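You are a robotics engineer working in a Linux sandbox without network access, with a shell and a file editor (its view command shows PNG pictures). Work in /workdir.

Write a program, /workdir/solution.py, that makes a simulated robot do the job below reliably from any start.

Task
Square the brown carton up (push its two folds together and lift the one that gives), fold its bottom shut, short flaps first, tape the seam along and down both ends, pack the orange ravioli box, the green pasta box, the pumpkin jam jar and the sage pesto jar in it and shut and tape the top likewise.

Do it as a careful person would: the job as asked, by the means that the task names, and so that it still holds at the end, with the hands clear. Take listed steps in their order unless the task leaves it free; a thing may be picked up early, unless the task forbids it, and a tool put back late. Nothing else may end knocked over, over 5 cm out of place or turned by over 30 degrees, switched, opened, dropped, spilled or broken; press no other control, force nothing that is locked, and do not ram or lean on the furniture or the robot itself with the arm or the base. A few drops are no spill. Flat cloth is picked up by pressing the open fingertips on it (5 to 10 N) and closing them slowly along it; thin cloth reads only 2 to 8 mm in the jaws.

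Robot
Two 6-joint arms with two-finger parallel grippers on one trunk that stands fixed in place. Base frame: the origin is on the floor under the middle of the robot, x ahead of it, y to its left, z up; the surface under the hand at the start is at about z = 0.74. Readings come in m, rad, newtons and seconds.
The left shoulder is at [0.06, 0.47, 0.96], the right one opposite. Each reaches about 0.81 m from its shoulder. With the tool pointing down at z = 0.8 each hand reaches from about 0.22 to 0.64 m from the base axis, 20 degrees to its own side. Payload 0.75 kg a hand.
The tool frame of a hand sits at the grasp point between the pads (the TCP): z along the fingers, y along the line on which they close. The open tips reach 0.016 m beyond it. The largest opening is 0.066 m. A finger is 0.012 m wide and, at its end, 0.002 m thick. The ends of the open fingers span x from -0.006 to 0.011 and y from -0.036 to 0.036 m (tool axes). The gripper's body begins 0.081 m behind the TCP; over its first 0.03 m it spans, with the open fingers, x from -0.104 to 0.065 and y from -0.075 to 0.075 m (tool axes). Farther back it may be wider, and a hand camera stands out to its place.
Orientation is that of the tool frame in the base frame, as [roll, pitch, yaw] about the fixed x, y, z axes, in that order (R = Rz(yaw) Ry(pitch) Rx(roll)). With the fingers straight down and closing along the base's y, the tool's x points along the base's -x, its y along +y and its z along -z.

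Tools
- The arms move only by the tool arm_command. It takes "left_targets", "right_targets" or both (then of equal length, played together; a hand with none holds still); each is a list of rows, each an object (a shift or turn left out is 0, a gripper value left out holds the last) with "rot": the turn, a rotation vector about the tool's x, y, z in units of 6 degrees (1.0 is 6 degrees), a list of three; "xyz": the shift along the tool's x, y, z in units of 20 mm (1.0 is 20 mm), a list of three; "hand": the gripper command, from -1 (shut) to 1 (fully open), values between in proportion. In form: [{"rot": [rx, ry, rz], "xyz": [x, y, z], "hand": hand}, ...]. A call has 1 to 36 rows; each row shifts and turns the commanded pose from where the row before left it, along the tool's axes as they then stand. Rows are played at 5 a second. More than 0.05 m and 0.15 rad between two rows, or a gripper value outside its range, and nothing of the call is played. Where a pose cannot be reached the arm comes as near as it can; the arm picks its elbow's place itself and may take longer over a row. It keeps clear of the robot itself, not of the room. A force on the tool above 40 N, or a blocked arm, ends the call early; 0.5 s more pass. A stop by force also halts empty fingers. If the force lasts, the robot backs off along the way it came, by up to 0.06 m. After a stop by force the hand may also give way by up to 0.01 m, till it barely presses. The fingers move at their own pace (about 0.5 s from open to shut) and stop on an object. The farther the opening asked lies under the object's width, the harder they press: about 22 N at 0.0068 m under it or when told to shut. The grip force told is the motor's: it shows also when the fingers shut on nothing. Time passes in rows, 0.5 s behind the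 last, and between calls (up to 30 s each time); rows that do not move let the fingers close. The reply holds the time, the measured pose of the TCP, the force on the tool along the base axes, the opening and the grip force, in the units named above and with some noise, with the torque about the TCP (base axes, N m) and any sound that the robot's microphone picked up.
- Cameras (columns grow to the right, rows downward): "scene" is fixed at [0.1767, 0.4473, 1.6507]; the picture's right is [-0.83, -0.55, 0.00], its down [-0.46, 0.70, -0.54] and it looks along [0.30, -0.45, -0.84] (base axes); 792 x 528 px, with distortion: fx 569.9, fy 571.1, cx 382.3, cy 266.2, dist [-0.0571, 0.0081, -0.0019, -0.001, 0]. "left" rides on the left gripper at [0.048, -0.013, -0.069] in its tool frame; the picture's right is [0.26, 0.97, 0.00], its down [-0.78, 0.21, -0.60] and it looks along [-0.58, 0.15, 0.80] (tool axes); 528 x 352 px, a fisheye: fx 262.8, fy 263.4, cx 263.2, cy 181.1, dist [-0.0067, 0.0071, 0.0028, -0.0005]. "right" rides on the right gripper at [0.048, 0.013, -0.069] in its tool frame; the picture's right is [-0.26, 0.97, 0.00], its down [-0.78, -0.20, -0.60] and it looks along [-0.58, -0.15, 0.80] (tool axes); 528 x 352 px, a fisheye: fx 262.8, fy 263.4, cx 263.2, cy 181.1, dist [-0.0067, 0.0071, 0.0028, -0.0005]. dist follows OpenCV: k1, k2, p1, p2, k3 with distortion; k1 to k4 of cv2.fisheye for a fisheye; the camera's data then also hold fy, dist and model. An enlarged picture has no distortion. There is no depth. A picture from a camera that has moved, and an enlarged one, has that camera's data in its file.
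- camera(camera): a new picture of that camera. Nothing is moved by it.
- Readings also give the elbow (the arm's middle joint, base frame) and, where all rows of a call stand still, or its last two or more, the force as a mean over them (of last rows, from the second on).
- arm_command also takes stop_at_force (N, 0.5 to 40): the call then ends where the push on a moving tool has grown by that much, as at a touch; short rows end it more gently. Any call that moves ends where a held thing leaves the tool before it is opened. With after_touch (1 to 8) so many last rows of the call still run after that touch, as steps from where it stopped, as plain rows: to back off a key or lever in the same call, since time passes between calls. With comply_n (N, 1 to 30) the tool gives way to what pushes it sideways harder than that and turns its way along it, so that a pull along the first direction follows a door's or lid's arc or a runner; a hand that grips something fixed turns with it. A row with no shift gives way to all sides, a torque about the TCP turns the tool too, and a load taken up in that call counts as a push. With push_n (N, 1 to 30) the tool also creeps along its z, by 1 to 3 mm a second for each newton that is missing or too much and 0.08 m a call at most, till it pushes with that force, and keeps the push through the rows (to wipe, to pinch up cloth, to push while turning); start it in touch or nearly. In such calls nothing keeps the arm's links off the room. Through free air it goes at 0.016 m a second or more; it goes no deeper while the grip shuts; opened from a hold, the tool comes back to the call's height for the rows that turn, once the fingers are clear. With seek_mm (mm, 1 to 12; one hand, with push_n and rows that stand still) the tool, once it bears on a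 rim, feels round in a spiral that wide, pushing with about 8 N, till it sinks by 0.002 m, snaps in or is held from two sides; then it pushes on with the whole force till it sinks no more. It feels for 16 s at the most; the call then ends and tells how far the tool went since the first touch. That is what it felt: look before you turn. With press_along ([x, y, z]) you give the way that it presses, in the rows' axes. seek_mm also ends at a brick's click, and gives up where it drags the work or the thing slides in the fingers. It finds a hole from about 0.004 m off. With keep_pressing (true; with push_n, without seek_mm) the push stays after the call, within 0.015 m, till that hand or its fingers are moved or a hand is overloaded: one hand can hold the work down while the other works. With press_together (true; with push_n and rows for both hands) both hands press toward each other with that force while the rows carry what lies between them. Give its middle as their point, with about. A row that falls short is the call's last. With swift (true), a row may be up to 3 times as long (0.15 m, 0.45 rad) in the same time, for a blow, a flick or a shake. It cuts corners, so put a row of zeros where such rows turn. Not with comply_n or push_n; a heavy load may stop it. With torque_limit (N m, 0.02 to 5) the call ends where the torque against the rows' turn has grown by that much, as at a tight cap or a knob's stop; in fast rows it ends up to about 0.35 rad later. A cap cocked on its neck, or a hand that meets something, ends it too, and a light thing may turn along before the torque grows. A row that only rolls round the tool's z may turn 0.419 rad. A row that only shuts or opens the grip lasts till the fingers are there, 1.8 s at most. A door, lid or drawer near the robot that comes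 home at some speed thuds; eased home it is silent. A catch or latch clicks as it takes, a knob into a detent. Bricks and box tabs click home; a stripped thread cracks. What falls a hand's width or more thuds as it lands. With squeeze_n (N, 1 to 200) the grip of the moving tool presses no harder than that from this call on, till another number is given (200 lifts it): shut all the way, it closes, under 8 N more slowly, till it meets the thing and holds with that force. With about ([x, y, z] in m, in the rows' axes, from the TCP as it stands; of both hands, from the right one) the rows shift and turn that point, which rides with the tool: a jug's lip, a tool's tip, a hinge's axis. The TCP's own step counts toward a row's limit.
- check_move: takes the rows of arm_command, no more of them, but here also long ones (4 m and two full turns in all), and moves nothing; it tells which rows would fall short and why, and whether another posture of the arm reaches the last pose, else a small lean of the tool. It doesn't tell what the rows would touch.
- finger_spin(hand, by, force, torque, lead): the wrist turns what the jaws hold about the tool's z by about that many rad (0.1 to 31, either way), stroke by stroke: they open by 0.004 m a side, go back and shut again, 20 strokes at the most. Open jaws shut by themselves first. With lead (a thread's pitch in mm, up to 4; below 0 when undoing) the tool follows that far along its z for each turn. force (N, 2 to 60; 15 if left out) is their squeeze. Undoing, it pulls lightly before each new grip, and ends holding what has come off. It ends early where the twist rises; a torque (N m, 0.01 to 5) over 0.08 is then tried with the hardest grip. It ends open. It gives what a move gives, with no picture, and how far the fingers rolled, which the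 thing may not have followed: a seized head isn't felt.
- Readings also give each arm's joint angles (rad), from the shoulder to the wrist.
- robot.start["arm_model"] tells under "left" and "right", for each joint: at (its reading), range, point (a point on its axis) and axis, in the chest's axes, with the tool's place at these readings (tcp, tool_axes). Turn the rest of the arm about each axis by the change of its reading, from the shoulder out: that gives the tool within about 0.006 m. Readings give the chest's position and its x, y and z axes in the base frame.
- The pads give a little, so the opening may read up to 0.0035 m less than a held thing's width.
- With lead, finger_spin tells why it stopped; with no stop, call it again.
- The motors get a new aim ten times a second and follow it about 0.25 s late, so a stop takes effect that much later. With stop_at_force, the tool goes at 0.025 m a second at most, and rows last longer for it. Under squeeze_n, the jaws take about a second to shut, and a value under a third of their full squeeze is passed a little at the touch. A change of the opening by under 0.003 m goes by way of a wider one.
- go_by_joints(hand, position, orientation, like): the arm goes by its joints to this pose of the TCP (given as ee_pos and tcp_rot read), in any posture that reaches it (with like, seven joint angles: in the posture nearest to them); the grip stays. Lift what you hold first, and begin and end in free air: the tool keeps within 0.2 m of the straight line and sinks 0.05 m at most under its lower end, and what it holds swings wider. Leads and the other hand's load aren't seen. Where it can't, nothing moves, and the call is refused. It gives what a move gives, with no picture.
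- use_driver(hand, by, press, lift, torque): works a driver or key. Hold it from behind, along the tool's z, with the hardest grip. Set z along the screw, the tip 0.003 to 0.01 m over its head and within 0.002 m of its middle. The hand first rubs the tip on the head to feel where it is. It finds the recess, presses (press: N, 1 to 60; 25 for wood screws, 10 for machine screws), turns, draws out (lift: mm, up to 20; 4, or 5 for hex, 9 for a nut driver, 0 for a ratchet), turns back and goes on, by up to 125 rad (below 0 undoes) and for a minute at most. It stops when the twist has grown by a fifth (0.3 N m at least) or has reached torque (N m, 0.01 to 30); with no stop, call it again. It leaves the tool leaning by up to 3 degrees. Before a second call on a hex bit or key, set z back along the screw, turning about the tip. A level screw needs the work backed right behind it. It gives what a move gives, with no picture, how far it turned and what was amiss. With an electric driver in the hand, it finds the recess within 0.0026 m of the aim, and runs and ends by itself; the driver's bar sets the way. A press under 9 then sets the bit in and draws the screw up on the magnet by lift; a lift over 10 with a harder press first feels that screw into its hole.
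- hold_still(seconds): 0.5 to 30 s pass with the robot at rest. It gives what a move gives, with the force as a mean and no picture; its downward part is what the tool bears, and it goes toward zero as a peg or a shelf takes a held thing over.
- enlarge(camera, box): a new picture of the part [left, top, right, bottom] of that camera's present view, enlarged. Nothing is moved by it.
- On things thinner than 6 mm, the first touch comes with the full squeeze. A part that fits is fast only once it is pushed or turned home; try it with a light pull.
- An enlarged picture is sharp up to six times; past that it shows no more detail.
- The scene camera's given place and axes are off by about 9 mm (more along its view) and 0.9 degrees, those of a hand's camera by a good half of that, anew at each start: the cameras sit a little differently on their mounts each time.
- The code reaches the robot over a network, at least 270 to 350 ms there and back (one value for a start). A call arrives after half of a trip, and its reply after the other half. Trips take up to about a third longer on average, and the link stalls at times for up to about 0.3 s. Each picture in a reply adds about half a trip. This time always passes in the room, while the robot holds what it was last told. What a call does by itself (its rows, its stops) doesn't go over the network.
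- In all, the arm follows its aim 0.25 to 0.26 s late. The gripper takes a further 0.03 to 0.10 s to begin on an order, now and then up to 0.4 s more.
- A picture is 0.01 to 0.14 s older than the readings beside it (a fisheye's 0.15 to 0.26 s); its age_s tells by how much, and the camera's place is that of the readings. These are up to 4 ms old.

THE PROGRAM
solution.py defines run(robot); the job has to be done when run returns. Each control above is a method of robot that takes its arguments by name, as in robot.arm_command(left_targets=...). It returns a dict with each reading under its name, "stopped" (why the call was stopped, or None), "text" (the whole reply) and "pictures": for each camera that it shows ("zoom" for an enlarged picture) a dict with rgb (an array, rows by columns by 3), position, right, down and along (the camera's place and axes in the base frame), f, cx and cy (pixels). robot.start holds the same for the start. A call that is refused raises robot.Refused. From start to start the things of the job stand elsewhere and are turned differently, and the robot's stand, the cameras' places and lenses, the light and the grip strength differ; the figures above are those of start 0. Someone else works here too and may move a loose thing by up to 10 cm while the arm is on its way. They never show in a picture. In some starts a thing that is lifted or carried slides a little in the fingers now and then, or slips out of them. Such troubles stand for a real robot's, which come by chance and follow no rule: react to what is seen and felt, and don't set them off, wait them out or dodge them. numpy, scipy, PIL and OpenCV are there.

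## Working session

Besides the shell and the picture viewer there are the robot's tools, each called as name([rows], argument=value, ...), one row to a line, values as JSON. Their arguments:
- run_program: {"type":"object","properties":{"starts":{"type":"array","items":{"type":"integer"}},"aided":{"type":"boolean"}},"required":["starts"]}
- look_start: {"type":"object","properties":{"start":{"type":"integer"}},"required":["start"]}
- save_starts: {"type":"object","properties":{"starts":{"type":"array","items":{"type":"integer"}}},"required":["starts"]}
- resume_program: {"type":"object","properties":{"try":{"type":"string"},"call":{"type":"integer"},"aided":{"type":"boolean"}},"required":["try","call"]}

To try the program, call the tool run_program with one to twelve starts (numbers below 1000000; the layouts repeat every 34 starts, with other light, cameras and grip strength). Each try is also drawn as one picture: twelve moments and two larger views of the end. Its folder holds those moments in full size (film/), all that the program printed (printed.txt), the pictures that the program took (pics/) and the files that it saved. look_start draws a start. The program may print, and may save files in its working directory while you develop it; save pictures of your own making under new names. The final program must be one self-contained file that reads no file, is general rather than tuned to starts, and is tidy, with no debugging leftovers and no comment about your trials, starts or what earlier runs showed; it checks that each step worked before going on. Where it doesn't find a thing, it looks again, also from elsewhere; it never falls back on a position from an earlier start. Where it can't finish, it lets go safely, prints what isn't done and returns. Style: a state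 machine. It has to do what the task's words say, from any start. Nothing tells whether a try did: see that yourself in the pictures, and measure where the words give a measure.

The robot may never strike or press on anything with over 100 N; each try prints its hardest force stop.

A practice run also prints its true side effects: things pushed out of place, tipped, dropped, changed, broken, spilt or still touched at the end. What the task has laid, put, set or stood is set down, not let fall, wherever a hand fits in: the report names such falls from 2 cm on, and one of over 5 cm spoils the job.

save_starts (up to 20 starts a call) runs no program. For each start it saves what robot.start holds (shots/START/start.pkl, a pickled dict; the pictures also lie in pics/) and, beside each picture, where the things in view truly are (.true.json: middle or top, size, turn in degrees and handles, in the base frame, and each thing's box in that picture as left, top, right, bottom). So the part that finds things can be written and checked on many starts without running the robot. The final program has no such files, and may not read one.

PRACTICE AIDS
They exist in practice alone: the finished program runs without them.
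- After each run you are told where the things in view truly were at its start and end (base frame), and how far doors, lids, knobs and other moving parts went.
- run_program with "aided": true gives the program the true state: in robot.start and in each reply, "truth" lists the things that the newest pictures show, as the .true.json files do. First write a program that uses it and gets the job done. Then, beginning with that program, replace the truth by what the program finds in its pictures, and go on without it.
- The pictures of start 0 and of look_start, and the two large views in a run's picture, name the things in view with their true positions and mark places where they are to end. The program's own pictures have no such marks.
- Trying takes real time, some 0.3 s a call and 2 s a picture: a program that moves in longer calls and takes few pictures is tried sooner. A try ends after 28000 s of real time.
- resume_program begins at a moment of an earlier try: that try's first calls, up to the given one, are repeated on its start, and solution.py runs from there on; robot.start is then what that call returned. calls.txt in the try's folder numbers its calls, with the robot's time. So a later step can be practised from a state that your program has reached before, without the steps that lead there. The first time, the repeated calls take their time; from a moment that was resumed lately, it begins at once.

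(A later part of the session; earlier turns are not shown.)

run_program(starts=[0,5,9,14,19,23,24,27], aided=true)

```text
start 0: the program ran to its end; ended at 5 s after 5 calls; force stops 0; side effects: none; picture: runs/054_start0/film.png
truly, at the start (base frame, m): brown carton middle [0.499, -0.138, 0.742], turned -97.0 degrees; orange ravioli box middle [0.463, 0.136, 0.768], turned 169.0 degrees; brown carton inside top [0.455, -0.132, 0.818], turned -97.0 degrees; green pasta box middle [0.481, 0.229, 0.768], turned 169.0 degrees; pumpkin jam jar middle [0.548, 0.323, 0.772], turned 169.0 degrees; sage pesto jar middle [0.454, 0.342, 0.772], turned 169.0 degrees; gift board middle [0.483, 0.239, 0.744], turned 169.0 degrees; brown carton left bottom flap middle [0.419, -0.092, 0.748], turned to 0.0 degrees (shut 90.0, open 0.0); brown carton front bottom flap middle [0.411, -0.127, 0.742], turned to 0.0 degrees (shut 90.0, open 0.0); brown carton back bottom flap middle [0.392, -0.275, 0.751], turned to 0.0 degrees (shut 90.0, open 0.0); brown carton left wall middle [0.503, -0.103, 0.748], turned to 2.0 degrees (shut 90.0, open 0.0); brown carton back wall middle [0.481, -0.286, 0.751], turned to 178.0 degrees (shut 90.0, open 0.0); brown carton left top flap middle [0.588, -0.113, 0.748], turned to 0.0 degrees (shut 90.0, open 0.0); brown carton front top flap middle [0.587, -0.148, 0.742], turned to 0.0 degrees (shut 90.0, open 0.0); brown carton back top flap middle [0.569, -0.297, 0.751], turned to 0.0 degrees (shut 90.0, open 0.0)
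truly, at the end (base frame, m): brown carton middle [0.499, -0.138, 0.742], turned -97.0 degrees; orange ravioli box middle [0.463, 0.136, 0.768], turned 169.0 degrees; brown carton inside top [0.455, -0.132, 0.818], turned -97.0 degrees; green pasta box middle [0.481, 0.229, 0.768], turned 169.0 degrees; pumpkin jam jar middle [0.548, 0.323, 0.772], turned 169.0 degrees; sage pesto jar middle [0.454, 0.342, 0.772], turned 169.0 degrees; brown carton left bottom flap middle [0.419, -0.092, 0.748], turned to 0.0 degrees (shut 90.0, open 0.0); brown carton front bottom flap middle [0.411, -0.127, 0.742], turned to 0.0 degrees (shut 90.0, open 0.0); brown carton back bottom flap middle [0.392, -0.275, 0.751], turned to 0.0 degrees (shut 90.0, open 0.0); brown carton left wall middle [0.503, -0.103, 0.748], turned to 2.0 degrees (shut 90.0, open 0.0)
truly, parts that move: brown carton left bottom flap turns from 90 (shut) to 0 (open) degrees: 0 at the start, 0 to 0 on the way, 0 at the end; brown carton front bottom flap turns from 90 (shut) to 0 (open) degrees: 0 at the start, 0 to 0 on the way, 0 at the end; brown carton back bottom flap turns from 90 (shut) to 0 (open) degrees: 0 at the start, 0 to 0 on the way, 0 at the end; brown carton left wall turns from 90 (shut) to 0 (open) degrees: 2 at the start, 2 to 2 on the way, 2 at the end; brown carton back wall turns from 90 (shut) to 0 (open) degrees: 178 at the start, 178 to 178 on the way, 178 at the end; brown carton left top flap turns from 90 (shut) to 0 (open) degrees: 0 at the start, 0 to 0 on the way, 0 at the end; brown carton front top flap turns from 90 (shut) to 0 (open) degrees: 0 at the start, 0 to 0 on the way, 0 at the end; brown carton back top flap turns from 90 (shut) to 0 (open) degrees: 0 at the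 start, 0 to 0 on the way, 0 at the end

start 5: the program ran to its end; ended at 252 s after 98 calls; force stops 0; side effects: none; picture: runs/054_start5/film.png
truly, at the start (base frame, m): brown carton middle [0.338, -0.119, 0.742], turned -107.0 degrees; orange ravioli box middle [0.347, 0.359, 0.768], turned 3.0 degrees; brown carton inside top [0.295, -0.106, 0.818], turned -107.0 degrees; green pasta box middle [0.352, 0.264, 0.768], turned 3.0 degrees; pumpkin jam jar middle [0.311, 0.157, 0.772], turned 3.0 degrees; sage pesto jar middle [0.407, 0.162, 0.772], turned 3.0 degrees; gift board middle [0.353, 0.254, 0.744], turned 3.0 degrees; brown carton left bottom flap middle [0.267, -0.06, 0.748], turned to 0.0 degrees (shut 90.0, open 0.0); brown carton left wall middle [0.348, -0.085, 0.748], turned to 2.0 degrees (shut 90.0, open 0.0); brown carton front bottom flap middle [0.253, -0.093, 0.742], turned to 0.0 degrees (shut 90.0, open 0.0); brown carton left top flap middle [0.429, -0.11, 0.748], turned to 0.0 degrees (shut 90.0, open 0.0); brown carton front top flap middle [0.423, -0.145, 0.742], turned to 0.0 degrees (shut 90.0, open 0.0); brown carton back bottom flap middle [0.209, -0.236, 0.751], turned to 0.0 degrees (shut 90.0, open 0.0); brown carton back wall middle [0.294, -0.262, 0.751], turned to 178.0 degrees (shut 90.0, open 0.0); brown carton back top flap middle [0.379, -0.288, 0.751], turned to 0.0 degrees (shut 90.0, open 0.0)
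truly, at the end (base frame, m): brown carton middle [0.335, -0.072, 0.843], turned -94.0 degrees; orange ravioli box middle [0.347, 0.359, 0.768], turned 3.0 degrees; green pasta box middle [0.352, 0.264, 0.768], turned 3.0 degrees; pumpkin jam jar middle [0.311, 0.157, 0.772], turned 3.0 degrees; sage pesto jar middle [0.407, 0.162, 0.772], turned 3.0 degrees; brown carton left bottom flap middle [0.248, -0.098, 0.947], turned to 0.0 degrees (shut 90.0, open 0.0); brown carton left wall middle [0.333, -0.104, 0.947], turned to 66.2 degrees (shut 90.0, open 0.0); brown carton back bottom flap middle [0.236, -0.218, 0.845], turned to 0.0 degrees (shut 90.0, open 0.0); brown carton left top flap middle [0.417, -0.11, 0.947], turned to -0.2 degrees (shut 90.0, open 0.0); brown carton front bottom flap middle [0.246, -0.066, 0.843], turned to 0.3 degrees (shut 90.0, open 0.0); brown carton back wall middle [0.324, -0.225, 0.845], turned to 113.8 degrees (shut 90.0, open 0.0); brown carton back top flap middle [0.413, -0.231, 0.845], turned to 0.0 degrees (shut 90.0, open 0.0); brown carton front top flap middle [0.424, -0.078, 0.844], turned to 0.6 degrees (shut 90.0, open 0.0); brown carton right bottom flap middle [0.242, -0.187, 0.742], turned to 1.1 degrees (shut 90.0, open 0.0); brown carton right wall middle [0.327, -0.193, 0.742], turned to 66.2 degrees (shut 90.0, open 0.0); brown carton right top flap middle [0.411, -0.198, 0.742], turned to 0.0 degrees (shut 90.0, open 0.0)
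truly, parts that move: brown carton left bottom flap turns from 90 (shut) to 0 (open) degrees: 0 at the start, 0 to 0 on the way, 0 at the end; brown carton left wall turns from 90 (shut) to 0 (open) degrees: 2 at the start, 2 to 125.2 on the way, 66.2 at the end; brown carton front bottom flap turns from 90 (shut) to 0 (open) degrees: 0 at the start, 0 to 0.4 on the way, 0.3 at the end; brown carton left top flap turns from 90 (shut) to 0 (open) degrees: 0 at the start, -0.3 to 0 on the way, -0.2 at the end; brown carton front top flap turns from 90 (shut) to 0 (open) degrees: 0 at the start, 0 to 0.7 on the way, 0.6 at the end; brown carton back bottom flap turns from 90 (shut) to 0 (open) degrees: 0 at the start, 0 to 0 on the way, 0 at the end; brown carton back wall turns from 90 (shut) to 0 (open) degrees: 178 at the start, 54.8 to 178 on the way, 113.8 at the end; brown carton back top flap turns from 90 (shut) to 0 (open) degrees: 0 at the start, 0 to 0 on the way, 0 at the end

start 9: the program ran to its end; ended at 319 s after 147 calls; force stops 0; side effects: pc board was pushed out of place; picture: runs/054_start9/film.png
truly, at the start (base frame, m): brown carton middle [0.432, -0.074, 0.742], turned -103.0 degrees; orange ravioli box middle [0.586, 0.259, 0.768], turned -73.0 degrees; brown carton inside top [0.389, -0.064, 0.818], turned -103.0 degrees; green pasta box middle [0.495, 0.231, 0.768], turned -73.0 degrees; pumpkin jam jar middle [0.38, 0.245, 0.772], turned -73.0 degrees; sage pesto jar middle [0.409, 0.154, 0.772], turned -73.0 degrees; brown carton left bottom flap middle [0.357, -0.021, 0.748], turned to 0.0 degrees (shut 90.0, open 0.0); brown carton front bottom flap middle [0.346, -0.054, 0.742], turned to 0.0 degrees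 (shut 90.0, open 0.0); brown carton left wall middle [0.44, -0.04, 0.748], turned to 2.0 degrees (shut 90.0, open 0.0); brown carton back bottom flap middle [0.312, -0.2, 0.751], turned to 0.0 degrees (shut 90.0, open 0.0); brown carton left top flap middle [0.523, -0.059, 0.748], turned to 0.0 degrees (shut 90.0, open 0.0); brown carton back wall middle [0.399, -0.22, 0.751], turned to 178.0 degrees (shut 90.0, open 0.0); brown carton front top flap middle [0.519, -0.094, 0.742], turned to 0.0 degrees (shut 90.0, open 0.0); brown carton right bottom flap middle [0.308, -0.235, 0.744], turned to -0.0 degrees (shut 90.0, open 0.0); brown carton right wall middle [0.391, -0.255, 0.744], turned to 2.0 degrees (shut 90.0, open 0.0); gift board middle [0.485, 0.228, 0.744], turned -73.0 degrees
truly, at the end (base frame, m): orange ravioli box middle [0.603, 0.29, 0.768], turned -87.0 degrees; brown carton inside top [0.423, 0.074, 0.819], turned -90.0 degrees; green pasta box middle [0.508, 0.287, 0.768], turned -87.0 degrees; pumpkin jam jar middle [0.401, 0.331, 0.772], turned -87.0 degrees; sage pesto jar middle [0.406, 0.236, 0.772], turned -87.0 degrees; brown carton left bottom flap middle [0.383, 0.109, 0.749], turned to -0.4 degrees (shut 90.0, open 0.0); brown carton front bottom flap middle [0.379, 0.074, 0.742], turned to -0.0 degrees (shut 90.0, open 0.0); brown carton back bottom flap middle [0.379, -0.076, 0.751], turned to 0.4 degrees (shut 90.0, open 0.0); brown carton right bottom flap middle [0.383, -0.111, 0.744], turned to -0.0 degrees (shut 90.0, open 0.0); brown carton left wall middle [0.468, 0.109, 0.748], turned to 2.0 degrees (shut 90.0, open 0.0); brown carton right wall middle [0.468, -0.112, 0.744], turned to 2.0 degrees (shut 90.0, open 0.0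); brown carton back wall middle [0.468, -0.076, 0.751], turned to 178.0 degrees (shut 90.0, open 0.0); brown carton left top flap middle [0.553, 0.109, 0.748], turned to 0.3 degrees (shut 90.0, open 0.0)
truly, parts that move: brown carton left bottom flap turns from 90 (shut) to 0 (open) degrees: 0 at the start, -1.7 to 0 on the way, -0.4 at the end; brown carton front bottom flap turns from 90 (shut) to 0 (open) degrees: 0 at the start, -0.2 to 1.3 on the way, -0 at the end; brown carton left wall turns from 90 (shut) to 0 (open) degrees: 2 at the start, 2 to 2.1 on the way, 2 at the end; brown carton back bottom flap turns from 90 (shut) to 0 (open) degrees: 0 at the start, 0 to 0.4 on the way, 0.4 at the end; brown carton left top flap turns from 90 (shut) to 0 (open) degrees: 0 at the start, 0 to 0.3 on the way, 0.3 at the end; brown carton back wall turns from 90 (shut) to 0 (open) degrees: 178 at the start, 177.9 to 178 on the way, 178 at the end; brown carton front top flap turns from 90 (shut) to 0 (open) degrees: 0 at the start, 0 to 0.2 on the way, -0 at the end; brown carton right bottom flap turns from 90 (shut) to 0 (open) degrees: -0 at the start, -0 to 0.1 on the way, -0 at the end

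start 14: the program ran to its end; ended at 360 s after 164 calls; force stops 0; side effects: pc carton back bottom is still touched; picture: runs/054_start14/film.png
truly, at the start (base frame, m): brown carton middle [0.369, -0.03, 0.742], turned -72.0 degrees; orange ravioli box middle [0.518, 0.282, 0.768], turned -83.0 degrees; brown carton inside top [0.327, -0.044, 0.818], turned -72.0 degrees; green pasta box middle [0.424, 0.271, 0.768], turned -83.0 degrees; pumpkin jam jar middle [0.314, 0.306, 0.772], turned -83.0 degrees; sage pesto jar middle [0.325, 0.211, 0.772], turned -83.0 degrees; gift board middle [0.414, 0.27, 0.744], turned -83.0 degrees; brown carton left wall middle [0.358, 0.004, 0.748], turned to 2.0 degrees (shut 90.0, open 0.0); brown carton left bottom flap middle [0.278, -0.023, 0.748], turned to 0.0 degrees (shut 90.0, open 0.0); brown carton front bottom flap middle [0.285, -0.058, 0.742], turned to 0.0 degrees (shut 90.0, open 0.0); brown carton left top flap middle [0.439, 0.031, 0.748], turned to 0.0 degrees (shut 90.0, open 0.0); brown carton front top flap middle [0.454, -0.002, 0.742], turned to 0.0 degrees (shut 90.0, open 0.0); brown carton back wall middle [0.417, -0.172, 0.751], turned to 178.0 degrees (shut 90.0, open 0.0); brown carton back bottom flap middle [0.332, -0.2, 0.751], turned to 0.0 degrees (shut 90.0, open 0.0); brown carton back top flap middle [0.501, -0.144, 0.751], turned to 0.0 degrees (shut 90.0, open 0.0); brown carton right bottom flap middle [0.347, -0.232, 0.744], turned to -0.0 degrees (shut 90.0, open 0.0)
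truly, at the end (base frame, m): brown carton middle [0.392, -0.199, 0.867], turned -22.0 degrees; orange ravioli box middle [0.518, 0.282, 0.768], turned -83.0 degrees; brown carton inside top [0.421, -0.128, 0.912], turned -22.0 degrees; green pasta box middle [0.424, 0.271, 0.768], turned -83.0 degrees; pumpkin jam jar middle [0.314, 0.306, 0.772], turned -83.0 degrees; sage pesto jar middle [0.325, 0.211, 0.772], turned -83.0 degrees; brown carton left bottom flap middle [0.351, -0.098, 0.913], turned to 90.0 degrees (shut 90.0, open 0.0); brown carton left wall middle [0.316, -0.084, 0.866], turned to 91.3 degrees (shut 90.0, open 0.0); brown carton back bottom flap middle [0.432, -0.09, 0.918], turned to 90.3 degrees (shut 90.0, open 0.0); brown carton front bottom flap middle [0.402, -0.172, 0.943], turned to 49.6 degrees (shut 90.0, open 0.0); brown carton back wall middle [0.447, -0.055, 0.868], turned to 88.7 degrees (shut 90.0, open 0.0); brown carton left top flap middle [0.318, -0.084, 0.781], turned to 0.0 degrees (shut 90.0, open 0.0); brown carton right bottom flap middle [0.487, -0.156, 0.915], turned to 90.0 degrees (shut 90.0, open 0.0); brown carton back top flap middle [0.449, -0.055, 0.779], turned to -0.4 degrees (shut 90.0, open 0.0); brown carton front top flap middle [0.396, -0.193, 0.779], turned to 8.9 degrees (shut 90.0, open 0.0); brown carton right wall middle [0.523, -0.17, 0.869], turned to 91.3 degrees (shut 90.0, open 0.0)
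truly, parts that move: brown carton left wall turns from 90 (shut) to 0 (open) degrees: 2 at the start, 2 to 134.4 on the way, 91.3 at the end; brown carton left bottom flap turns from 90 (shut) to 0 (open) degrees: 0 at the start, 0 to 137.6 on the way, 90 at the end; brown carton front bottom flap turns from 90 (shut) to 0 (open) degrees: 0 at the start, -1.9 to 84.8 on the way, 49.6 at the end; brown carton left top flap turns from 90 (shut) to 0 (open) degrees: 0 at the start, 0 to 0 on the way, 0 at the end; brown carton front top flap turns from 90 (shut) to 0 (open) degrees: 0 at the start, -2.6 to 9.4 on the way, 8.9 at the end; brown carton back wall turns from 90 (shut) to 0 (open) degrees: 178 at the start, 45.6 to 178 on the way, 88.7 at the end; brown carton back bottom flap turns from 90 (shut) to 0 (open) degrees: 0 at the start, -7.8 to 90.3 on the way, 90.3 at the end; brown carton back top flap turns from 90 (shut) to 0 (open) degrees: 0 at the start, -0.8 to 9.5 on the way, -0.4 at the end

start 19: the program ran to its end; ended at 302 s after 136 calls; force stops 2, the hardest at 44 N; side effects: pc carton left bottom is still touched; pc carton right bottom is still touched; picture: runs/054_start19/film.png
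truly, at the start (base frame, m): orange ravioli box middle [0.523, 0.003, 0.768], turned -165.0 degrees; brown carton inside top [0.402, -0.194, 0.818], turned -115.0 degrees; green pasta box middle [0.499, 0.095, 0.768], turned -165.0 degrees; pumpkin jam jar middle [0.518, 0.209, 0.772], turned -165.0 degrees; sage pesto jar middle [0.425, 0.184, 0.772], turned -165.0 degrees; gift board middle [0.496, 0.105, 0.744], turned -165.0 degrees; brown carton left bottom flap middle [0.38, -0.146, 0.748], turned to 0.0 degrees (shut 90.0, open 0.0); brown carton front bottom flap middle [0.362, -0.176, 0.742], turned to 0.0 degrees (shut 90.0, open 0.0); brown carton left wall middle [0.457, -0.181, 0.748], turned to 2.0 degrees (shut 90.0, open 0.0); brown carton back bottom flap middle [0.299, -0.312, 0.751], turned to 0.0 degrees (shut 90.0, open 0.0); brown carton right bottom flap middle [0.287, -0.345, 0.744], turned to -0.0 degrees (shut 90.0, open 0.0); brown carton back wall middle [0.379, -0.349, 0.751], turned to 178.0 degrees (shut 90.0, open 0.0); brown carton left top flap middle [0.534, -0.217, 0.748], turned to 0.0 degrees (shut 90.0, open 0.0); brown carton right wall middle [0.364, -0.381, 0.744], turned to 2.0 degrees (shut 90.0, open 0.0); brown carton front top flap middle [0.523, -0.251, 0.742], turned to 0.0 degrees (shut 90.0, open 0.0); brown carton back top flap middle [0.46, -0.387, 0.751], turned to 0.0 degrees (shut 90.0, open 0.0)
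truly, at the end (base frame, m): brown carton middle [0.317, -0.228, 0.869], turned -31.0 degrees; orange ravioli box middle [0.522, 0.012, 0.768], turned -167.0 degrees; brown carton inside top [0.356, -0.162, 0.913], turned -31.0 degrees; green pasta box middle [0.5, 0.103, 0.768], turned -166.0 degrees; pumpkin jam jar middle [0.521, 0.217, 0.772], turned -166.0 degrees; sage pesto jar middle [0.427, 0.193, 0.772], turned -166.0 degrees; brown carton right bottom flap middle [0.458, -0.224, 0.956], turned to -0.5 degrees (shut 90.0, open 0.0); brown carton left bottom flap middle [0.268, -0.109, 0.951], turned to 2.7 degrees (shut 90.0, open 0.0); brown carton right wall middle [0.459, -0.225, 0.871], turned to 84.1 degrees (shut 90.0, open 0.0); brown carton left wall middle [0.268, -0.109, 0.866], turned to 84.1 degrees (shut 90.0, open 0.0); brown carton back bottom flap middle [0.398, -0.121, 0.952], turned to 30.4 degrees (shut 90.0, open 0.0); brown carton front bottom flap middle [0.316, -0.228, 0.957], turned to -1.2 degrees (shut 90.0, open 0.0); brown carton back wall middle [0.41, -0.105, 0.869], turned to 95.9 degrees (shut 90.0, open 0.0); brown carton right top flap middle [0.46, -0.226, 0.786], turned to 0.1 degrees (shut 90.0, open 0.0); brown carton left top flap middle [0.27, -0.11, 0.781], turned to 0.4 degrees (shut 90.0, open 0.0); brown carton back top flap middle [0.411, -0.106, 0.78], turned to -1.0 degrees (shut 90.0, open 0.0)
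truly, parts that move: brown carton left bottom flap turns from 90 (shut) to 0 (open) degrees: 0 at the start, 0 to 5.1 on the way, 2.7 at the end; brown carton front bottom flap turns from 90 (shut) to 0 (open) degrees: 0 at the start, -2.9 to 1.3 on the way, -1.2 at the end; brown carton left wall turns from 90 (shut) to 0 (open) degrees: 2 at the start, 2 to 134.6 on the way, 84.1 at the end; brown carton back bottom flap turns from 90 (shut) to 0 (open) degrees: 0 at the start, -7.1 to 62.3 on the way, 30.4 at the end; brown carton right bottom flap turns from 90 (shut) to 0 (open) degrees: -0 at the start, -1.3 to -0 on the way, -0.5 at the end; brown carton back wall turns from 90 (shut) to 0 (open) degrees: 178 at the start, 45.4 to 178 on the way, 95.9 at the end; brown carton left top flap turns from 90 (shut) to 0 (open) degrees: 0 at the start, -0.1 to 0.4 on the way, 0.4 at the end; brown carton right wall turns from 90 (shut) to 0 (open) degrees: 2 at the start, 2 to 134.6 on the way, 84.1 at the end

start 23: the program ran to its end; ended at 367 s after 175 calls; force stops 0; side effects: pc carton left is still touched; pc carton left bottom is still touched; pc carton back bottom is still touched; picture: runs/054_start23/film.png
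truly, at the start (base frame, m): brown carton middle [0.331, -0.264, 0.742], turned -72.0 degrees; orange ravioli box middle [0.318, 0.152, 0.768], turned 77.0 degrees; brown carton inside top [0.289, -0.278, 0.818], turned -72.0 degrees; green pasta box middle [0.411, 0.131, 0.768], turned 77.0 degrees; pumpkin jam jar middle [0.502, 0.06, 0.772], turned 77.0 degrees; sage pesto jar middle [0.524, 0.154, 0.772], turned 77.0 degrees; gift board middle [0.42, 0.129, 0.744], turned 77.0 degrees; brown carton back top flap middle [0.463, -0.378, 0.751], turned to 0.0 degrees (shut 90.0, open 0.0); brown carton back wall middle [0.379, -0.406, 0.751], turned to 178.0 degrees (shut 90.0, open 0.0); brown carton front top flap middle [0.415, -0.235, 0.742], turned to 0.0 degrees (shut 90.0, open 0.0); brown carton left top flap middle [0.401, -0.203, 0.748], turned to 0.0 degrees (shut 90.0, open 0.0); brown carton left wall middle [0.32, -0.23, 0.748], turned to 2.0 degrees (shut 90.0, open 0.0); brown carton back bottom flap middle [0.295, -0.434, 0.751], turned to 0.0 degrees (shut 90.0, open 0.0); brown carton front bottom flap middle [0.247, -0.292, 0.742], turned to 0.0 degrees (shut 90.0, open 0.0); brown carton left bottom flap middle [0.24, -0.257, 0.748], turned to 0.0 degrees (shut 90.0, open 0.0); carton leaflet middle [0.701, -0.276, 0.873], turned -108.0 degrees
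truly, at the end (base frame, m): brown carton middle [0.398, -0.156, 0.869], turned -23.0 degrees; orange ravioli box middle [0.318, 0.152, 0.768], turned 77.0 degrees; brown carton inside top [0.427, -0.085, 0.912], turned -23.0 degrees; green pasta box middle [0.411, 0.131, 0.768], turned 77.0 degrees; pumpkin jam jar middle [0.502, 0.06, 0.772], turned 77.0 degrees; sage pesto jar middle [0.524, 0.154, 0.772], turned 77.0 degrees; brown carton left bottom flap middle [0.359, -0.057, 0.897], turned to 114.8 degrees (shut 90.0, open 0.0); brown carton left wall middle [0.328, -0.043, 0.865], turned to 87.4 degrees (shut 90.0, open 0.0); brown carton front bottom flap middle [0.398, -0.15, 0.958], turned to 6.2 degrees (shut 90.0, open 0.0); brown carton back bottom flap middle [0.451, -0.044, 0.94], turned to 53.7 degrees (shut 90.0, open 0.0); brown carton left top flap middle [0.33, -0.045, 0.78], turned to 0.0 degrees (shut 90.0, open 0.0); brown carton back wall middle [0.464, -0.017, 0.867], turned to 92.6 degrees (shut 90.0, open 0.0); brown carton front top flap middle [0.399, -0.16, 0.78], turned to -1.6 degrees (shut 90.0, open 0.0); brown carton right bottom flap middle [0.499, -0.113, 0.917], turned to 88.8 degrees (shut 90.0, open 0.0); brown carton back top flap middle [0.462, -0.028, 0.779], turned to 14.6 degrees (shut 90.0, open 0.0); brown carton right wall middle [0.534, -0.13, 0.871], turned to 87.4 degrees (shut 90.0, open 0.0)
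truly, parts that move: brown carton back top flap turns from 90 (shut) to 0 (open) degrees: 0 at the start, 0 to 16.5 on the way, 14.6 at the end; brown carton back wall turns from 90 (shut) to 0 (open) degrees: 178 at the start, 45 to 178 on the way, 92.6 at the end; brown carton front top flap turns from 90 (shut) to 0 (open) degrees: 0 at the start, -4 to 2.3 on the way, -1.6 at the end; brown carton left top flap turns from 90 (shut) to 0 (open) degrees: 0 at the start, 0 to 0 on the way, 0 at the end; brown carton left wall turns from 90 (shut) to 0 (open) degrees: 2 at the start, 2 to 135 on the way, 87.4 at the end; brown carton back bottom flap turns from 90 (shut) to 0 (open) degrees: 0 at the start, -5.1 to 90.3 on the way, 53.7 at the end; brown carton front bottom flap turns from 90 (shut) to 0 (open) degrees: 0 at the start, -1.9 to 18.5 on the way, 6.2 at the end; brown carton left bottom flap turns from 90 (shut) to 0 (open) degrees: 0 at the start, 0 to 136.6 on the way, 114.8 at the end

start 24: the program ran to its end; ended at 5 s after 5 calls; force stops 0; side effects: none; picture: runs/054_start24/film.png
truly, at the start (base frame, m): brown carton middle [0.453, -0.134, 0.742], turned -60.0 degrees; orange ravioli box middle [0.436, 0.112, 0.768], turned 100.0 degrees; brown carton inside top [0.414, -0.156, 0.818], turned -60.0 degrees; green pasta box middle [0.529, 0.128, 0.768], turned 100.0 degrees; pumpkin jam jar middle [0.641, 0.099, 0.772], turned 100.0 degrees; sage pesto jar middle [0.624, 0.194, 0.772], turned 100.0 degrees; gift board middle [0.539, 0.13, 0.744], turned 100.0 degrees; brown carton left bottom flap middle [0.362, -0.146, 0.748], turned to 0.0 degrees (shut 90.0, open 0.0); brown carton front bottom flap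 middle [0.376, -0.178, 0.742], turned to 0.0 degrees (shut 90.0, open 0.0); brown carton left wall middle [0.436, -0.104, 0.748], turned to 2.0 degrees (shut 90.0, open 0.0); brown carton left top flap middle [0.509, -0.062, 0.748], turned to 0.0 degrees (shut 90.0, open 0.0); brown carton front top flap middle [0.53, -0.09, 0.742], turned to 0.0 degrees (shut 90.0, open 0.0); brown carton back bottom flap middle [0.45, -0.308, 0.751], turned to 0.0 degrees (shut 90.0, open 0.0); brown carton back wall middle [0.527, -0.264, 0.751], turned to 178.0 degrees (shut 90.0, open 0.0); brown carton right bottom flap middle [0.471, -0.337, 0.744], turned to -0.0 degrees (shut 90.0, open 0.0); brown carton right wall middle [0.545, -0.295, 0.744], turned to 2.0 degrees (shut 90.0, open 0.0)
truly, at the end (base frame, m): brown carton middle [0.453, -0.134, 0.742], turned -60.0 degrees; orange ravioli box middle [0.436, 0.112, 0.768], turned 100.0 degrees; brown carton inside top [0.414, -0.156, 0.818], turned -60.0 degrees; green pasta box middle [0.529, 0.128, 0.768], turned 100.0 degrees; pumpkin jam jar middle [0.641, 0.099, 0.772], turned 100.0 degrees; sage pesto jar middle [0.624, 0.194, 0.772], turned 100.0 degrees; brown carton left bottom flap middle [0.362, -0.146, 0.748], turned to 0.0 degrees (shut 90.0, open 0.0); brown carton left wall middle [0.436, -0.104, 0.748], turned to 2.0 degrees (shut 90.0, open 0.0); brown carton front bottom flap middle [0.376, -0.178, 0.742], turned to 0.0 degrees (shut 90.0, open 0.0); brown carton left top flap middle [0.509, -0.062, 0.748], turned to 0.0 degrees (shut 90.0, open 0.0); brown carton back bottom flap middle [0.45, -0.308, 0.751], turned to 0.0 degrees (shut 90.0, open 0.0)
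truly, parts that move: brown carton left bottom flap turns from 90 (shut) to 0 (open) degrees: 0 at the start, 0 to 0 on the way, 0 at the end; brown carton front bottom flap turns from 90 (shut) to 0 (open) degrees: 0 at the start, 0 to 0 on the way, 0 at the end; brown carton left wall turns from 90 (shut) to 0 (open) degrees: 2 at the start, 2 to 2 on the way, 2 at the end; brown carton left top flap turns from 90 (shut) to 0 (open) degrees: 0 at the start, 0 to 0 on the way, 0 at the end; brown carton front top flap turns from 90 (shut) to 0 (open) degrees: 0 at the start, 0 to 0 on the way, 0 at the end; brown carton back bottom flap turns from 90 (shut) to 0 (open) degrees: 0 at the start, 0 to 0 on the way, 0 at the end; brown carton back wall turns from 90 (shut) to 0 (open) degrees: 178 at the start, 178 to 178 on the way, 178 at the end; brown carton right bottom flap turns from 90 (shut) to 0 (open) degrees: -0 at the start, -0 to -0 on the way, -0 at the end

start 27: the program ran to its end; ended at 342 s after 159 calls; force stops 1, the hardest at 40 N; side effects: pc carton left bottom is still touched; pc carton back bottom is still touched; pc carton right bottom is still touched; picture: runs/054_start27/film.png
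truly, at the start (base frame, m): brown carton middle [0.404, -0.111, 0.742], turned -95.0 degrees; orange ravioli box middle [0.455, 0.133, 0.768], turned 97.0 degrees; brown carton inside top [0.36, -0.107, 0.818], turned -95.0 degrees; green pasta box middle [0.55, 0.144, 0.768], turned 97.0 degrees; pumpkin jam jar middle [0.66, 0.11, 0.772], turned 97.0 degrees; sage pesto jar middle [0.648, 0.205, 0.772], turned 97.0 degrees; brown carton left bottom flap middle [0.323, -0.068, 0.748], turned to 0.0 degrees (shut 90.0, open 0.0); brown carton front bottom flap middle [0.316, -0.103, 0.742], turned to 0.0 degrees (shut 90.0, open 0.0); gift board middle [0.56, 0.146, 0.744], turned 97.0 degrees; brown carton left wall middle [0.407, -0.076, 0.748], turned to 2.0 degrees (shut 90.0, open 0.0); brown carton back bottom flap middle [0.302, -0.252, 0.751], turned to 0.0 degrees (shut 90.0, open 0.0); brown carton back wall middle [0.39, -0.261, 0.751], turned to 178.0 degrees (shut 90.0, open 0.0); brown carton right bottom flap middle [0.302, -0.288, 0.744], turned to -0.0 degrees (shut 90.0, open 0.0); brown carton left top flap middle [0.492, -0.084, 0.748], turned to 0.0 degrees (shut 90.0, open 0.0); brown carton front top flap middle [0.493, -0.119, 0.742], turned to 0.0 degrees (shut 90.0, open 0.0); brown carton right wall middle [0.387, -0.296, 0.744], turned to 2.0 degrees (shut 90.0, open 0.0)
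truly, at the end (base frame, m): brown carton middle [0.344, -0.192, 0.866], turned -40.0 degrees; orange ravioli box middle [0.46, 0.154, 0.768], turned 93.0 degrees; brown carton inside top [0.394, -0.134, 0.911], turned -40.0 degrees; green pasta box middle [0.554, 0.159, 0.768], turned 93.0 degrees; pumpkin jam jar middle [0.662, 0.116, 0.772], turned 93.0 degrees; sage pesto jar middle [0.657, 0.212, 0.772], turned 93.0 degrees; brown carton front bottom flap middle [0.344, -0.192, 0.955], turned to 0.6 degrees (shut 90.0, open 0.0); brown carton left bottom flap middle [0.336, -0.084, 0.927], turned to 69.3 degrees (shut 90.0, open 0.0); brown carton right bottom flap middle [0.452, -0.184, 0.929], turned to 65.6 degrees (shut 90.0, open 0.0); brown carton back bottom flap middle [0.44, -0.078, 0.955], turned to 6.2 degrees (shut 90.0, open 0.0); brown carton back wall middle [0.443, -0.075, 0.866], turned to 89.8 degrees (shut 90.0, open 0.0); brown carton right wall middle [0.479, -0.206, 0.866], turned to 90.2 degrees (shut 90.0, open 0.0); brown carton left wall middle [0.308, -0.061, 0.866], turned to 90.2 degrees (shut 90.0, open 0.0); brown carton front top flap middle [0.343, -0.194, 0.778], turned to -2.8 degrees (shut 90.0, open 0.0); brown carton back top flap middle [0.441, -0.077, 0.778], turned to 4.0 degrees (shut 90.0, open 0.0); brown carton right top flap middle [0.478, -0.206, 0.781], turned to 0.1 degrees (shut 90.0, open 0.0)
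truly, parts that move: brown carton left bottom flap turns from 90 (shut) to 0 (open) degrees: 0 at the start, 0 to 134.3 on the way, 69.3 at the end; brown carton front bottom flap turns from 90 (shut) to 0 (open) degrees: 0 at the start, -1.9 to 1.2 on the way, 0.6 at the end; brown carton left wall turns from 90 (shut) to 0 (open) degrees: 2 at the start, 2 to 134.8 on the way, 90.2 at the end; brown carton back bottom flap turns from 90 (shut) to 0 (open) degrees: 0 at the start, -8.1 to 7.4 on the way, 6.2 at the end; brown carton back wall turns from 90 (shut) to 0 (open) degrees: 178 at the start, 45.2 to 178 on the way, 89.8 at the end; brown carton right bottom flap turns from 90 (shut) to 0 (open) degrees: -0 at the start, -0 to 130.1 on the way, 65.6 at the end; brown carton left top flap turns from 90 (shut) to 0 (open) degrees: 0 at the start, 0 to 0 on the way, 0 at the end; brown carton front top flap turns from 90 (shut) to 0 (open) degrees: 0 at the start, -5.5 to 1.6 on the way, -2.8 at the end
```

```bash
cd /workdir; ./o 054 . 60 170
```

```text
--- runs/054_start0
TROUBLE carton unseen
--- runs/054_start14
 carton [393 -101 746] 18 off [-7 99] 18 2 [0 0 0 0]
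[25] planted 1 378 lw=2 | [389 -88 746] 17 t0
[28] span 22.0 [0 0 0] [-3 1 -1] [-9 17 14] [14 -15 -8] lw=2 | [386 -89 746] 16 t0
[30] given 22 91 [-4 10 2] [1 -5 -4] lw=40 | [383 -76 792] 15 t0
[35] deep 165 lw=134 | [386 -69 912] 9 t59
 carton [377 -33 814] 13 off [5 4] -5 70 [0 0 0 0]
== square_up done [49] 176s lw=70 | [377 -33 814] 13 t0
[53] astride 18 lw=70 | [377 -33 814] 13 t0
[56] pinched 3 bbf=-8 lw=74 | [377 -32 831] 12 t8
[58] half 2 bbf=-3 ftf=2 lw=76 | [356 -79 895] 9 t56
[60] swung 2 bbf=-3 lw=79 | [368 -123 908] 10 t95
[62] down bbf=-3 lw=79 | [370 -120 883] 9 t93
== stand_up done [64] 202s bbf=-3 lw=79 | [370 -120 883] 9 t93
 carton [362 -112 866] 11 off [-23 48] -4 79 [0 -1 0 0]
[73] pinched 3 lw=81 | [358 -106 869] 5 t92
[76] pushed bbf=-2 lw=108 | [365 -141 869] 6 t91
[78] left off bbf=-2 lw=91 | [359 -120 869] 5 t91
== true_up done [79] 225s bbf=-2 lw=91 | [359 -120 869] 5 t91
 carton [358 -121 866] 5 off [-6 5] -6 90 [0 -1 0 0]
== true_up done [84] 230s | [358 -121 866] 5 t90
 carton [358 -121 866] 5 off [0 0] 0 90 [0 -1 0 0]
[92] pinched 2 fbf=2 lw=91 | [356 -127 866] -1 t90
[95] down fbf=3 lw=86 | [380 -135 872] 41 t90
 carton [378 -132 866] 41 off [-7 -2] -7 86 [1 -1 0 0]
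== line_up done [101] 254s lw=86 | [378 -132 866] 41 t90
[108] squared fbf=-2 lbf=57 lw=86 rbf=53 | [382 -136 866] 42 t90
[112] bent lbf=137 lw=87 rbf=124 | [383 -136 866] 42 t90
== fold_short_flaps done [114] 287s lbf=137 lw=87 rbf=124 | [383 -136 866] 42 t90
 carton [380 -134 866] 42 off [2 -3] 1 87 [-1 -1 83 76]
[127] held 54 btf=4 ftf=-3 lbf=86 lw=87 rbf=79 | [388 -141 866] 43 t90
[137] far [-6 0 1] fbf=3 lbf=94 | [384 -143 866] 48 t90
[151] near [3 3 9] btf=2 fbf=80 ftf=5 lw=92 | [420 -121 869] 67 t90
== fold_long_flaps done [151] 341s btf=2 fbf=80 ftf=5 lw=92 | [420 -121 869] 67 t90
[155] above bbf=53 fbf=85 ftf=9 | [423 -128 866] 68 t90
 carton [420 -127 867] 67 off [40 7] 25 91 [50 90 90 90]
TROUBLE the long flaps are not shut
--- runs/054_start19
 carton [410 -281 746] -25 off [10 -81] -25 2 [0 0 0 0]
[9] goal [-75 0 0] 30.0 | ? tNone
 carton [348 -276 746] 2 off [13 6] -3 2 [0 0 0 0]
[35] planted 1 379 lw=2 | [347 -259 746] 3 t0
[38] span 15.0 [2 1 0] [-6 1 2] [3 9 8] [7 -22 -6] lw=2 | [346 -260 747] 2 t0
[40] given 3 93 [2 7 2] [0 -10 -4] lw=2 | [348 -255 792] 3 t14
[42] given 3 98 [-12 33 0] [2 -15 -3] lw=2 | [347 -254 794] 2 t15
[44] given 3 103 [-9 30 2] [2 -20 -2] lw=2 | [347 -254 796] 2 t16
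[46] given 4 110 [-2 24 4] [2 -26 2] lw=2 | [348 -255 800] 2 t17
 carton [350 -260 746] 4 off [2 15] 2 2 [0 0 0 0]
== square_up done [53] 79s lw=2 | [350 -260 746] 4 t0
[65] planted 1 379 lw=2 | [348 -245 746] 4 t0
[68] span 14.0 [-1 1 0] [-5 1 2] [-5 20 12] [9 -22 -7] lw=3 | [346 -245 748] 3 t0
[70] given 12 92 [-3 11 4] [-0 -5 -7] lw=29 | [346 -239 792] 4 t3
[72] given 20 97 [-5 14 2] [2 -5 -5] lw=39 | [343 -238 794] 4 t1
[77] deep 164 lw=134 | [343 -232 910] 5 t61
 carton [344 -188 817] 2 off [6 12] -2 72 [0 0 0 0]
== square_up done [91] 237s lw=72 | [344 -188 817] 2 t2
[95] astride 6 lw=72 | [344 -188 817] 2 t2
[98] pinched 4 bbf=-7 lw=70 | [345 -186 824] 3 t2
[100] half 2 bbf=-5 lw=71 | [370 -178 889] 3 t42
[102] swung 10 bbf=7 lw=86 | [438 -167 882] 10 t65
[104] down bbf=39 ftf=12 lw=85 | [454 -166 879] 11 t72
== stand_up done [106] 261s bbf=39 ftf=12 lw=85 | [454 -166 879] 11 t72
 carton [516 -157 868] 13 off [151 13] -2 88 [1 30 0 0]
== true_up done [110] 264s bbf=30 lw=88 | [516 -157 868] 13 t90
 carton [516 -157 868] 13 off [0 0] 0 88 [1 30 0 0]
[120] pinched 2 bbf=30 fbf=-2 lw=86 | [520 -155 869] 16 t91
[123] down bbf=30 fbf=-2 lw=83 | [373 -139 869] 53 t92
 carton [372 -142 866] 53 off [6 -2] 5 83 [-1 30 0 -1]
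== line_up done [129] 290s bbf=30 lw=83 | [372 -142 866] 53 t90
 ! 133 [] row 3 (left hand):  40 N 
[134] squared bbf=30 lbf=4 lw=84 | [366 -158 867] 57 t90
 ! 135 [] row 3 (left hand):  44 N 
[136] jam bbf=30 lbf=3 lw=84 | [364 -167 868] 59 t90
TROUBLE short flaps jam
--- runs/054_start23
 carton [355 -335 746] 18 off [-45 -135] 18 2 [0 0 0 0]
[9] goal [15 60 0] 0 lw=2 | [355 -335 746] 18 t0
 carton [370 -278 746] 19 off [-1 -3] 1 2 [0 0 0 0]
[36] planted 0 383 lw=2 | [367 -266 746] 18 t0
[39] span 12.0 [-2 2 0] [-6 -4 3] [-8 26 8] [8 -18 -6] lw=3 | [366 -266 748] 18 t0
[41] given 18 90 [-2 6 -1] [0 -4 -7] lw=38 | [364 -259 792] 19 t1
[46] deep 169 lw=135 | [361 -250 912] 17 t65
 carton [354 -211 815] 17 off [10 8] -2 73 [0 0 0 0]
== square_up done [60] 194s lw=73 | [354 -211 815] 17 t0
[64] astride 0 lw=73 | [354 -211 815] 17 t0
[67] pinched 2 bbf=-5 ftf=2 lw=75 | [351 -212 829] 16 t7
[69] half 2 bbf=-2 lw=78 | [351 -184 892] 15 t53
[71] swung 2 bbf=-2 lw=79 | [374 -140 895] 13 t93
[73] down bbf=-2 lw=79 | [377 -141 870] 12 t91
== stand_up done [75] 219s bbf=-2 lw=79 | [377 -141 870] 12 t91
 carton [374 -140 866] 12 off [-11 19] -3 79 [0 -1 0 0]
[84] pinched 2 bbf=-2 lw=80 | [372 -138 867] 10 t90
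[87] pushed bbf=-2 lw=105 | [379 -171 867] 10 t90
[89] left off bbf=-2 lw=91 | [374 -152 867] 10 t90
== true_up done [90] 241s bbf=-2 lw=91 | [374 -152 867] 10 t90
 carton [374 -153 866] 10 off [-2 1] -3 91 [0 -1 0 0]
== true_up done [95] 245s lw=91 | [374 -153 866] 10 t90
 carton [374 -153 866] 10 off [0 0] 0 91 [0 -1 0 0]
[103] pinched 2 fbf=2 lw=91 | [374 -156 867] 7 t90
[106] down fbf=2 | [384 -131 870] 44 t90
 carton [382 -129 866] 44 off [-3 1] -4 90 [1 -1 0 0]
== line_up done [112] 268s | [382 -129 866] 44 t90
[119] squared lbf=60 rbf=61 | [386 -134 866] 45 t90
[123] bent lbf=136 rbf=130 | [386 -134 866] 45 t90
== fold_short_flaps done [125] 299s lbf=136 rbf=130 | [386 -134 866] 45 t90
 carton [384 -134 866] 44 off [2 -5] 0 90 [1 -1 82 78]
[137] held 51 btf=2 lbf=87 rbf=84 | [390 -137 866] 45 t90
[147] far [-6 0 1] fbf=2 | [386 -138 866] 45 t90
[160] near [2 -2 0] btf=16 fbf=9 ftf=-4 | [440 -86 869] 72 t91
== fold_long_flaps done [160] 347s btf=16 fbf=9 ftf=-4 | [440 -86 869] 72 t91
[164] above bbf=56 btf=13 fbf=10 ftf=-3 lbf=88 lw=88 | [439 -85 866] 71 t91
 carton [431 -86 868] 67 off [47 47] 23 87 [6 54 115 89]
TROUBLE the long flaps are not shut
--- runs/054_start24
TROUBLE carton unseen
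--- runs/054_start27
 carton [397 -186 746] -5 off [-3 14] -5 2 [0 0 0 0]
[23] planted 0 375 lw=2 | [400 -172 746] -6 t0
[26] span 22.0 [0 1 0] [-1 4 1] [-2 16 9] [-0 -21 -5] lw=2 | [399 -170 748] -6 t0
[28] given 0 92 [-4 15 4] [-2 -15 -4] lw=2 | [401 -164 793] -6 t15
[30] given 0 98 [-0 15 4] [-2 -19 -2] lw=2 | [401 -163 796] -6 t15
[32] given 0 103 [2 18 6] [-2 -24 -2] lw=2 | [402 -163 798] -6 t16
[34] given 0 109 [-1 21 6] [-2 -28 2] lw=2 | [403 -162 802] -6 t17
 carton [398 -172 746] -5 off [1 14] 0 2 [0 0 0 0]
== square_up done [41] 57s lw=2 | [398 -172 746] -5 tNone
[56] planted 4 375 lw=2 | [400 -160 747] -6 t1
[59] span 23.0 [5 2 1] [0 6 3] [-1 16 3] [1 -15 -6] lw=2 | [408 -158 748] -5 t1
[61] given 17 97 [-4 9 0] [-1 -5 -5] lw=39 | [406 -150 793] -4 t1
[66] deep 163 lw=133 | [410 -145 912] -7 t65
 carton [412 -99 812] -5 off [9 11] 0 67 [0 0 0 0]
== square_up done [80] 216s lw=67 | [412 -99 812] -5 t0
[84] astride 24 lw=67 | [412 -99 812] -5 t0
[87] pinched 2 bbf=-8 lw=64 | [409 -95 818] -6 t5
[89] half 3 bbf=-3 ftf=2 lw=74 | [386 -104 885] -5 t51
[91] swung 3 bbf=-3 lw=78 | [374 -135 890] 16 t91
[93] down lw=78 | [378 -134 870] 15 t90
== stand_up done [95] 240s lw=78 | [378 -134 870] 15 t90
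 carton [378 -130 866] 15 off [-7 30] 0 78 [1 -1 0 0]
[105] pinched 2 lw=78 | [374 -132 867] 15 t90
[108] pushed lw=102 | [383 -163 867] 16 t89
[110] left off lw=93 | [378 -152 868] 16 t89
== true_up done [111] 264s lw=93 | [378 -152 868] 16 t89
 carton [379 -152 866] 16 off [-1 -6] 1 93 [1 -1 0 0]
== true_up done [116] 268s lw=93 | [379 -152 866] 16 t90
 carton [379 -152 866] 16 off [0 0] 0 93 [1 -1 0 0]
[124] pinched 2 lw=92 | [379 -152 866] 16 t90
[127] down lw=90 | [387 -132 866] 48 t90
 carton [387 -132 866] 48 off [2 -3] 0 90 [1 -1 0 0]
== line_up done [133] 291s lw=90 | [387 -132 866] 48 t90
[138] squared lbf=63 rbf=61 | [387 -134 866] 48 t90
[142] bent btf=2 lbf=134 rbf=130 | [388 -132 866] 49 t90
== fold_short_flaps done [144] 320s btf=2 lbf=134 rbf=130 | [388 -132 866] 49 t90
 carton [386 -131 866] 49 off [-1 2] 0 89 [1 -1 81 78]
[155] held 57 btf=7 ftf=-5 lbf=73 rbf=69 | [392 -128 866] 49 t90
 ! 159 [] row 3 (left hand):  40 N 
TROUBLE a long flap jams
--- runs/054_start5
 carton [316 -190 746] -17 off [-84 10] -17 2 [0 0 0 0]
[9] goal [30 0 0] 24.0 | [316 -190 746] -17 t0
 carton [334 -188 746] 2 off [-11 3] -5 2 [0 0 0 0]
[38] planted -1 373 lw=2 | [334 -170 746] 0 t0
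[41] span 26.0 [2 1 1] [-6 9 1] [-1 12 6] [2 -16 -6] lw=2 | [332 -168 749] -2 t1
[43] given 1 88 [1 14 3] [-1 -20 -3] lw=2 | [334 -160 792] -2 t14
[45] given 1 94 [-3 22 6] [-0 -21 -2] lw=2 | [334 -158 796] -2 t15
[47] given 1 99 [-2 24 11] [-1 -29 -0] lw=2 | [334 -158 798] -2 t16
[49] given 1 105 [-6 31 13] [-1 -34 2] lw=2 | [334 -157 800] -2 t17
 carton [332 -168 746] -1 off [-3 20] -3 2 [0 0 0 0]
== square_up done [56] 84s lw=2 | [332 -168 746] -1 t0
[72] planted 1 375 lw=2 | [335 -154 747] -5 t1
[75] span 26.0 [4 1 2] [-6 9 3] [3 9 -1] [-2 -14 -6] lw=2 | [342 -149 749] -5 t1
[77] given 13 94 [0 6 -2] [-1 -5 -7] lw=35 | [340 -140 795] -5 t1
[79] given 21 100 [-2 8 -3] [-1 -3 -6] lw=44 | [338 -140 798] -5 t2
[84] deep 169 lw=124 | [333 -137 930] -3 t72
TROUBLE carton height
--- runs/054_start9
 carton [416 -148 746] -13 off [15 53] -13 2 [0 0 0 0]
[22] planted 0 382 lw=2 | [423 -134 746] -14 t0
[25] span 21.0 [5 7 0] [3 3 1] [3 15 4] [-2 -16 -7] lw=2 | [424 -134 748] -14 t0
[27] given 1 92 [4 14 3] [-5 -14 -5] lw=2 | [428 -126 793] -14 t14
[29] given 1 98 [-2 21 2] [-4 -19 -1] lw=2 | [429 -124 796] -14 t15
[31] given 1 104 [4 20 5] [-6 -22 1] lw=2 | [430 -124 799] -14 t16
[33] given 1 110 [-2 27 4] [-10 -30 1] lw=2 | [432 -123 802] -14 t17
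 carton [418 -140 746] -14 off [3 7] -1 2 [0 0 0 0]
== square_up done [40] 56s lw=2 | [418 -140 746] -14 tNone
[55] planted 0 382 lw=2 | [423 -126 747] -15 t1
[58] span 21.0 [7 7 2] [5 3 1] [1 16 -1] [-4 -16 -6] lw=2 | [426 -125 748] -16 t0
[60] given 2 92 [3 15 -1] [-5 -15 -5] lw=2 | [431 -118 794] -16 t14
[62] given 2 98 [-2 24 -3] [-8 -20 -3] lw=2 | [432 -116 796] -15 t15
[64] given 2 104 [3 23 -4] [-9 -22 -0] lw=2 | [435 -116 800] -15 t16
[66] given 1 111 [5 24 -4] [-8 -24 1] lw=2 | [438 -111 803] -16 t17
 carton [419 -132 746] -16 off [1 8] -2 2 [0 0 0 0]
== square_up done [73] 106s lw=2 | [419 -132 746] -16 tNone
[88] planted 0 382 lw=2 | [426 -120 746] -17 t0
[91] span 20.0 [8 6 -1] [4 3 0] [6 11 8] [-4 -18 -6] lw=2 | [428 -120 748] -17 t0
[93] given 1 93 [5 11 7] [-6 -18 -3] lbf=-2 lw=2 | [434 -112 794] -17 t14
[95] given 1 98 [-0 20 6] [-8 -22 -1] lw=2 | [435 -112 796] -17 t15
[97] given 1 104 [-4 27 8] [-11 -30 2] lw=2 | [436 -111 799] -16 t16
[99] given 1 112 [-0 27 5] [-10 -32 4] lw=2 | [438 -110 802] -16 t17
 carton [423 -125 746] -18 off [4 7] -2 2 [0 0 0 0]
== square_up done [106] 157s lw=2 | [423 -125 746] -18 tNone
[121] planted 4 381 lw=2 | [428 -110 747] -17 t1
[124] span 22.0 [4 1 5] [9 5 2] [-1 13 5] [-4 -18 -5] lw=2 | [432 -106 746] -16 t0
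[126] given 5 99 [2 12 6] [-6 -18 -4] lw=2 | [439 -95 792] -16 t14
[128] given 18 105 [0 13 5] [-4 -17 -2] lw=2 | [442 -90 796] -15 t16
[133] deep 167 lw=2 | [458 8 812] -3 t20
 carton [468 -2 746] 0 off [15 64] 18 2 [0 0 0 0]
== square_up done [147] 318s lw=2 | [468 -2 746] 0 tNone
TROUBLE no success with: squaring up
```

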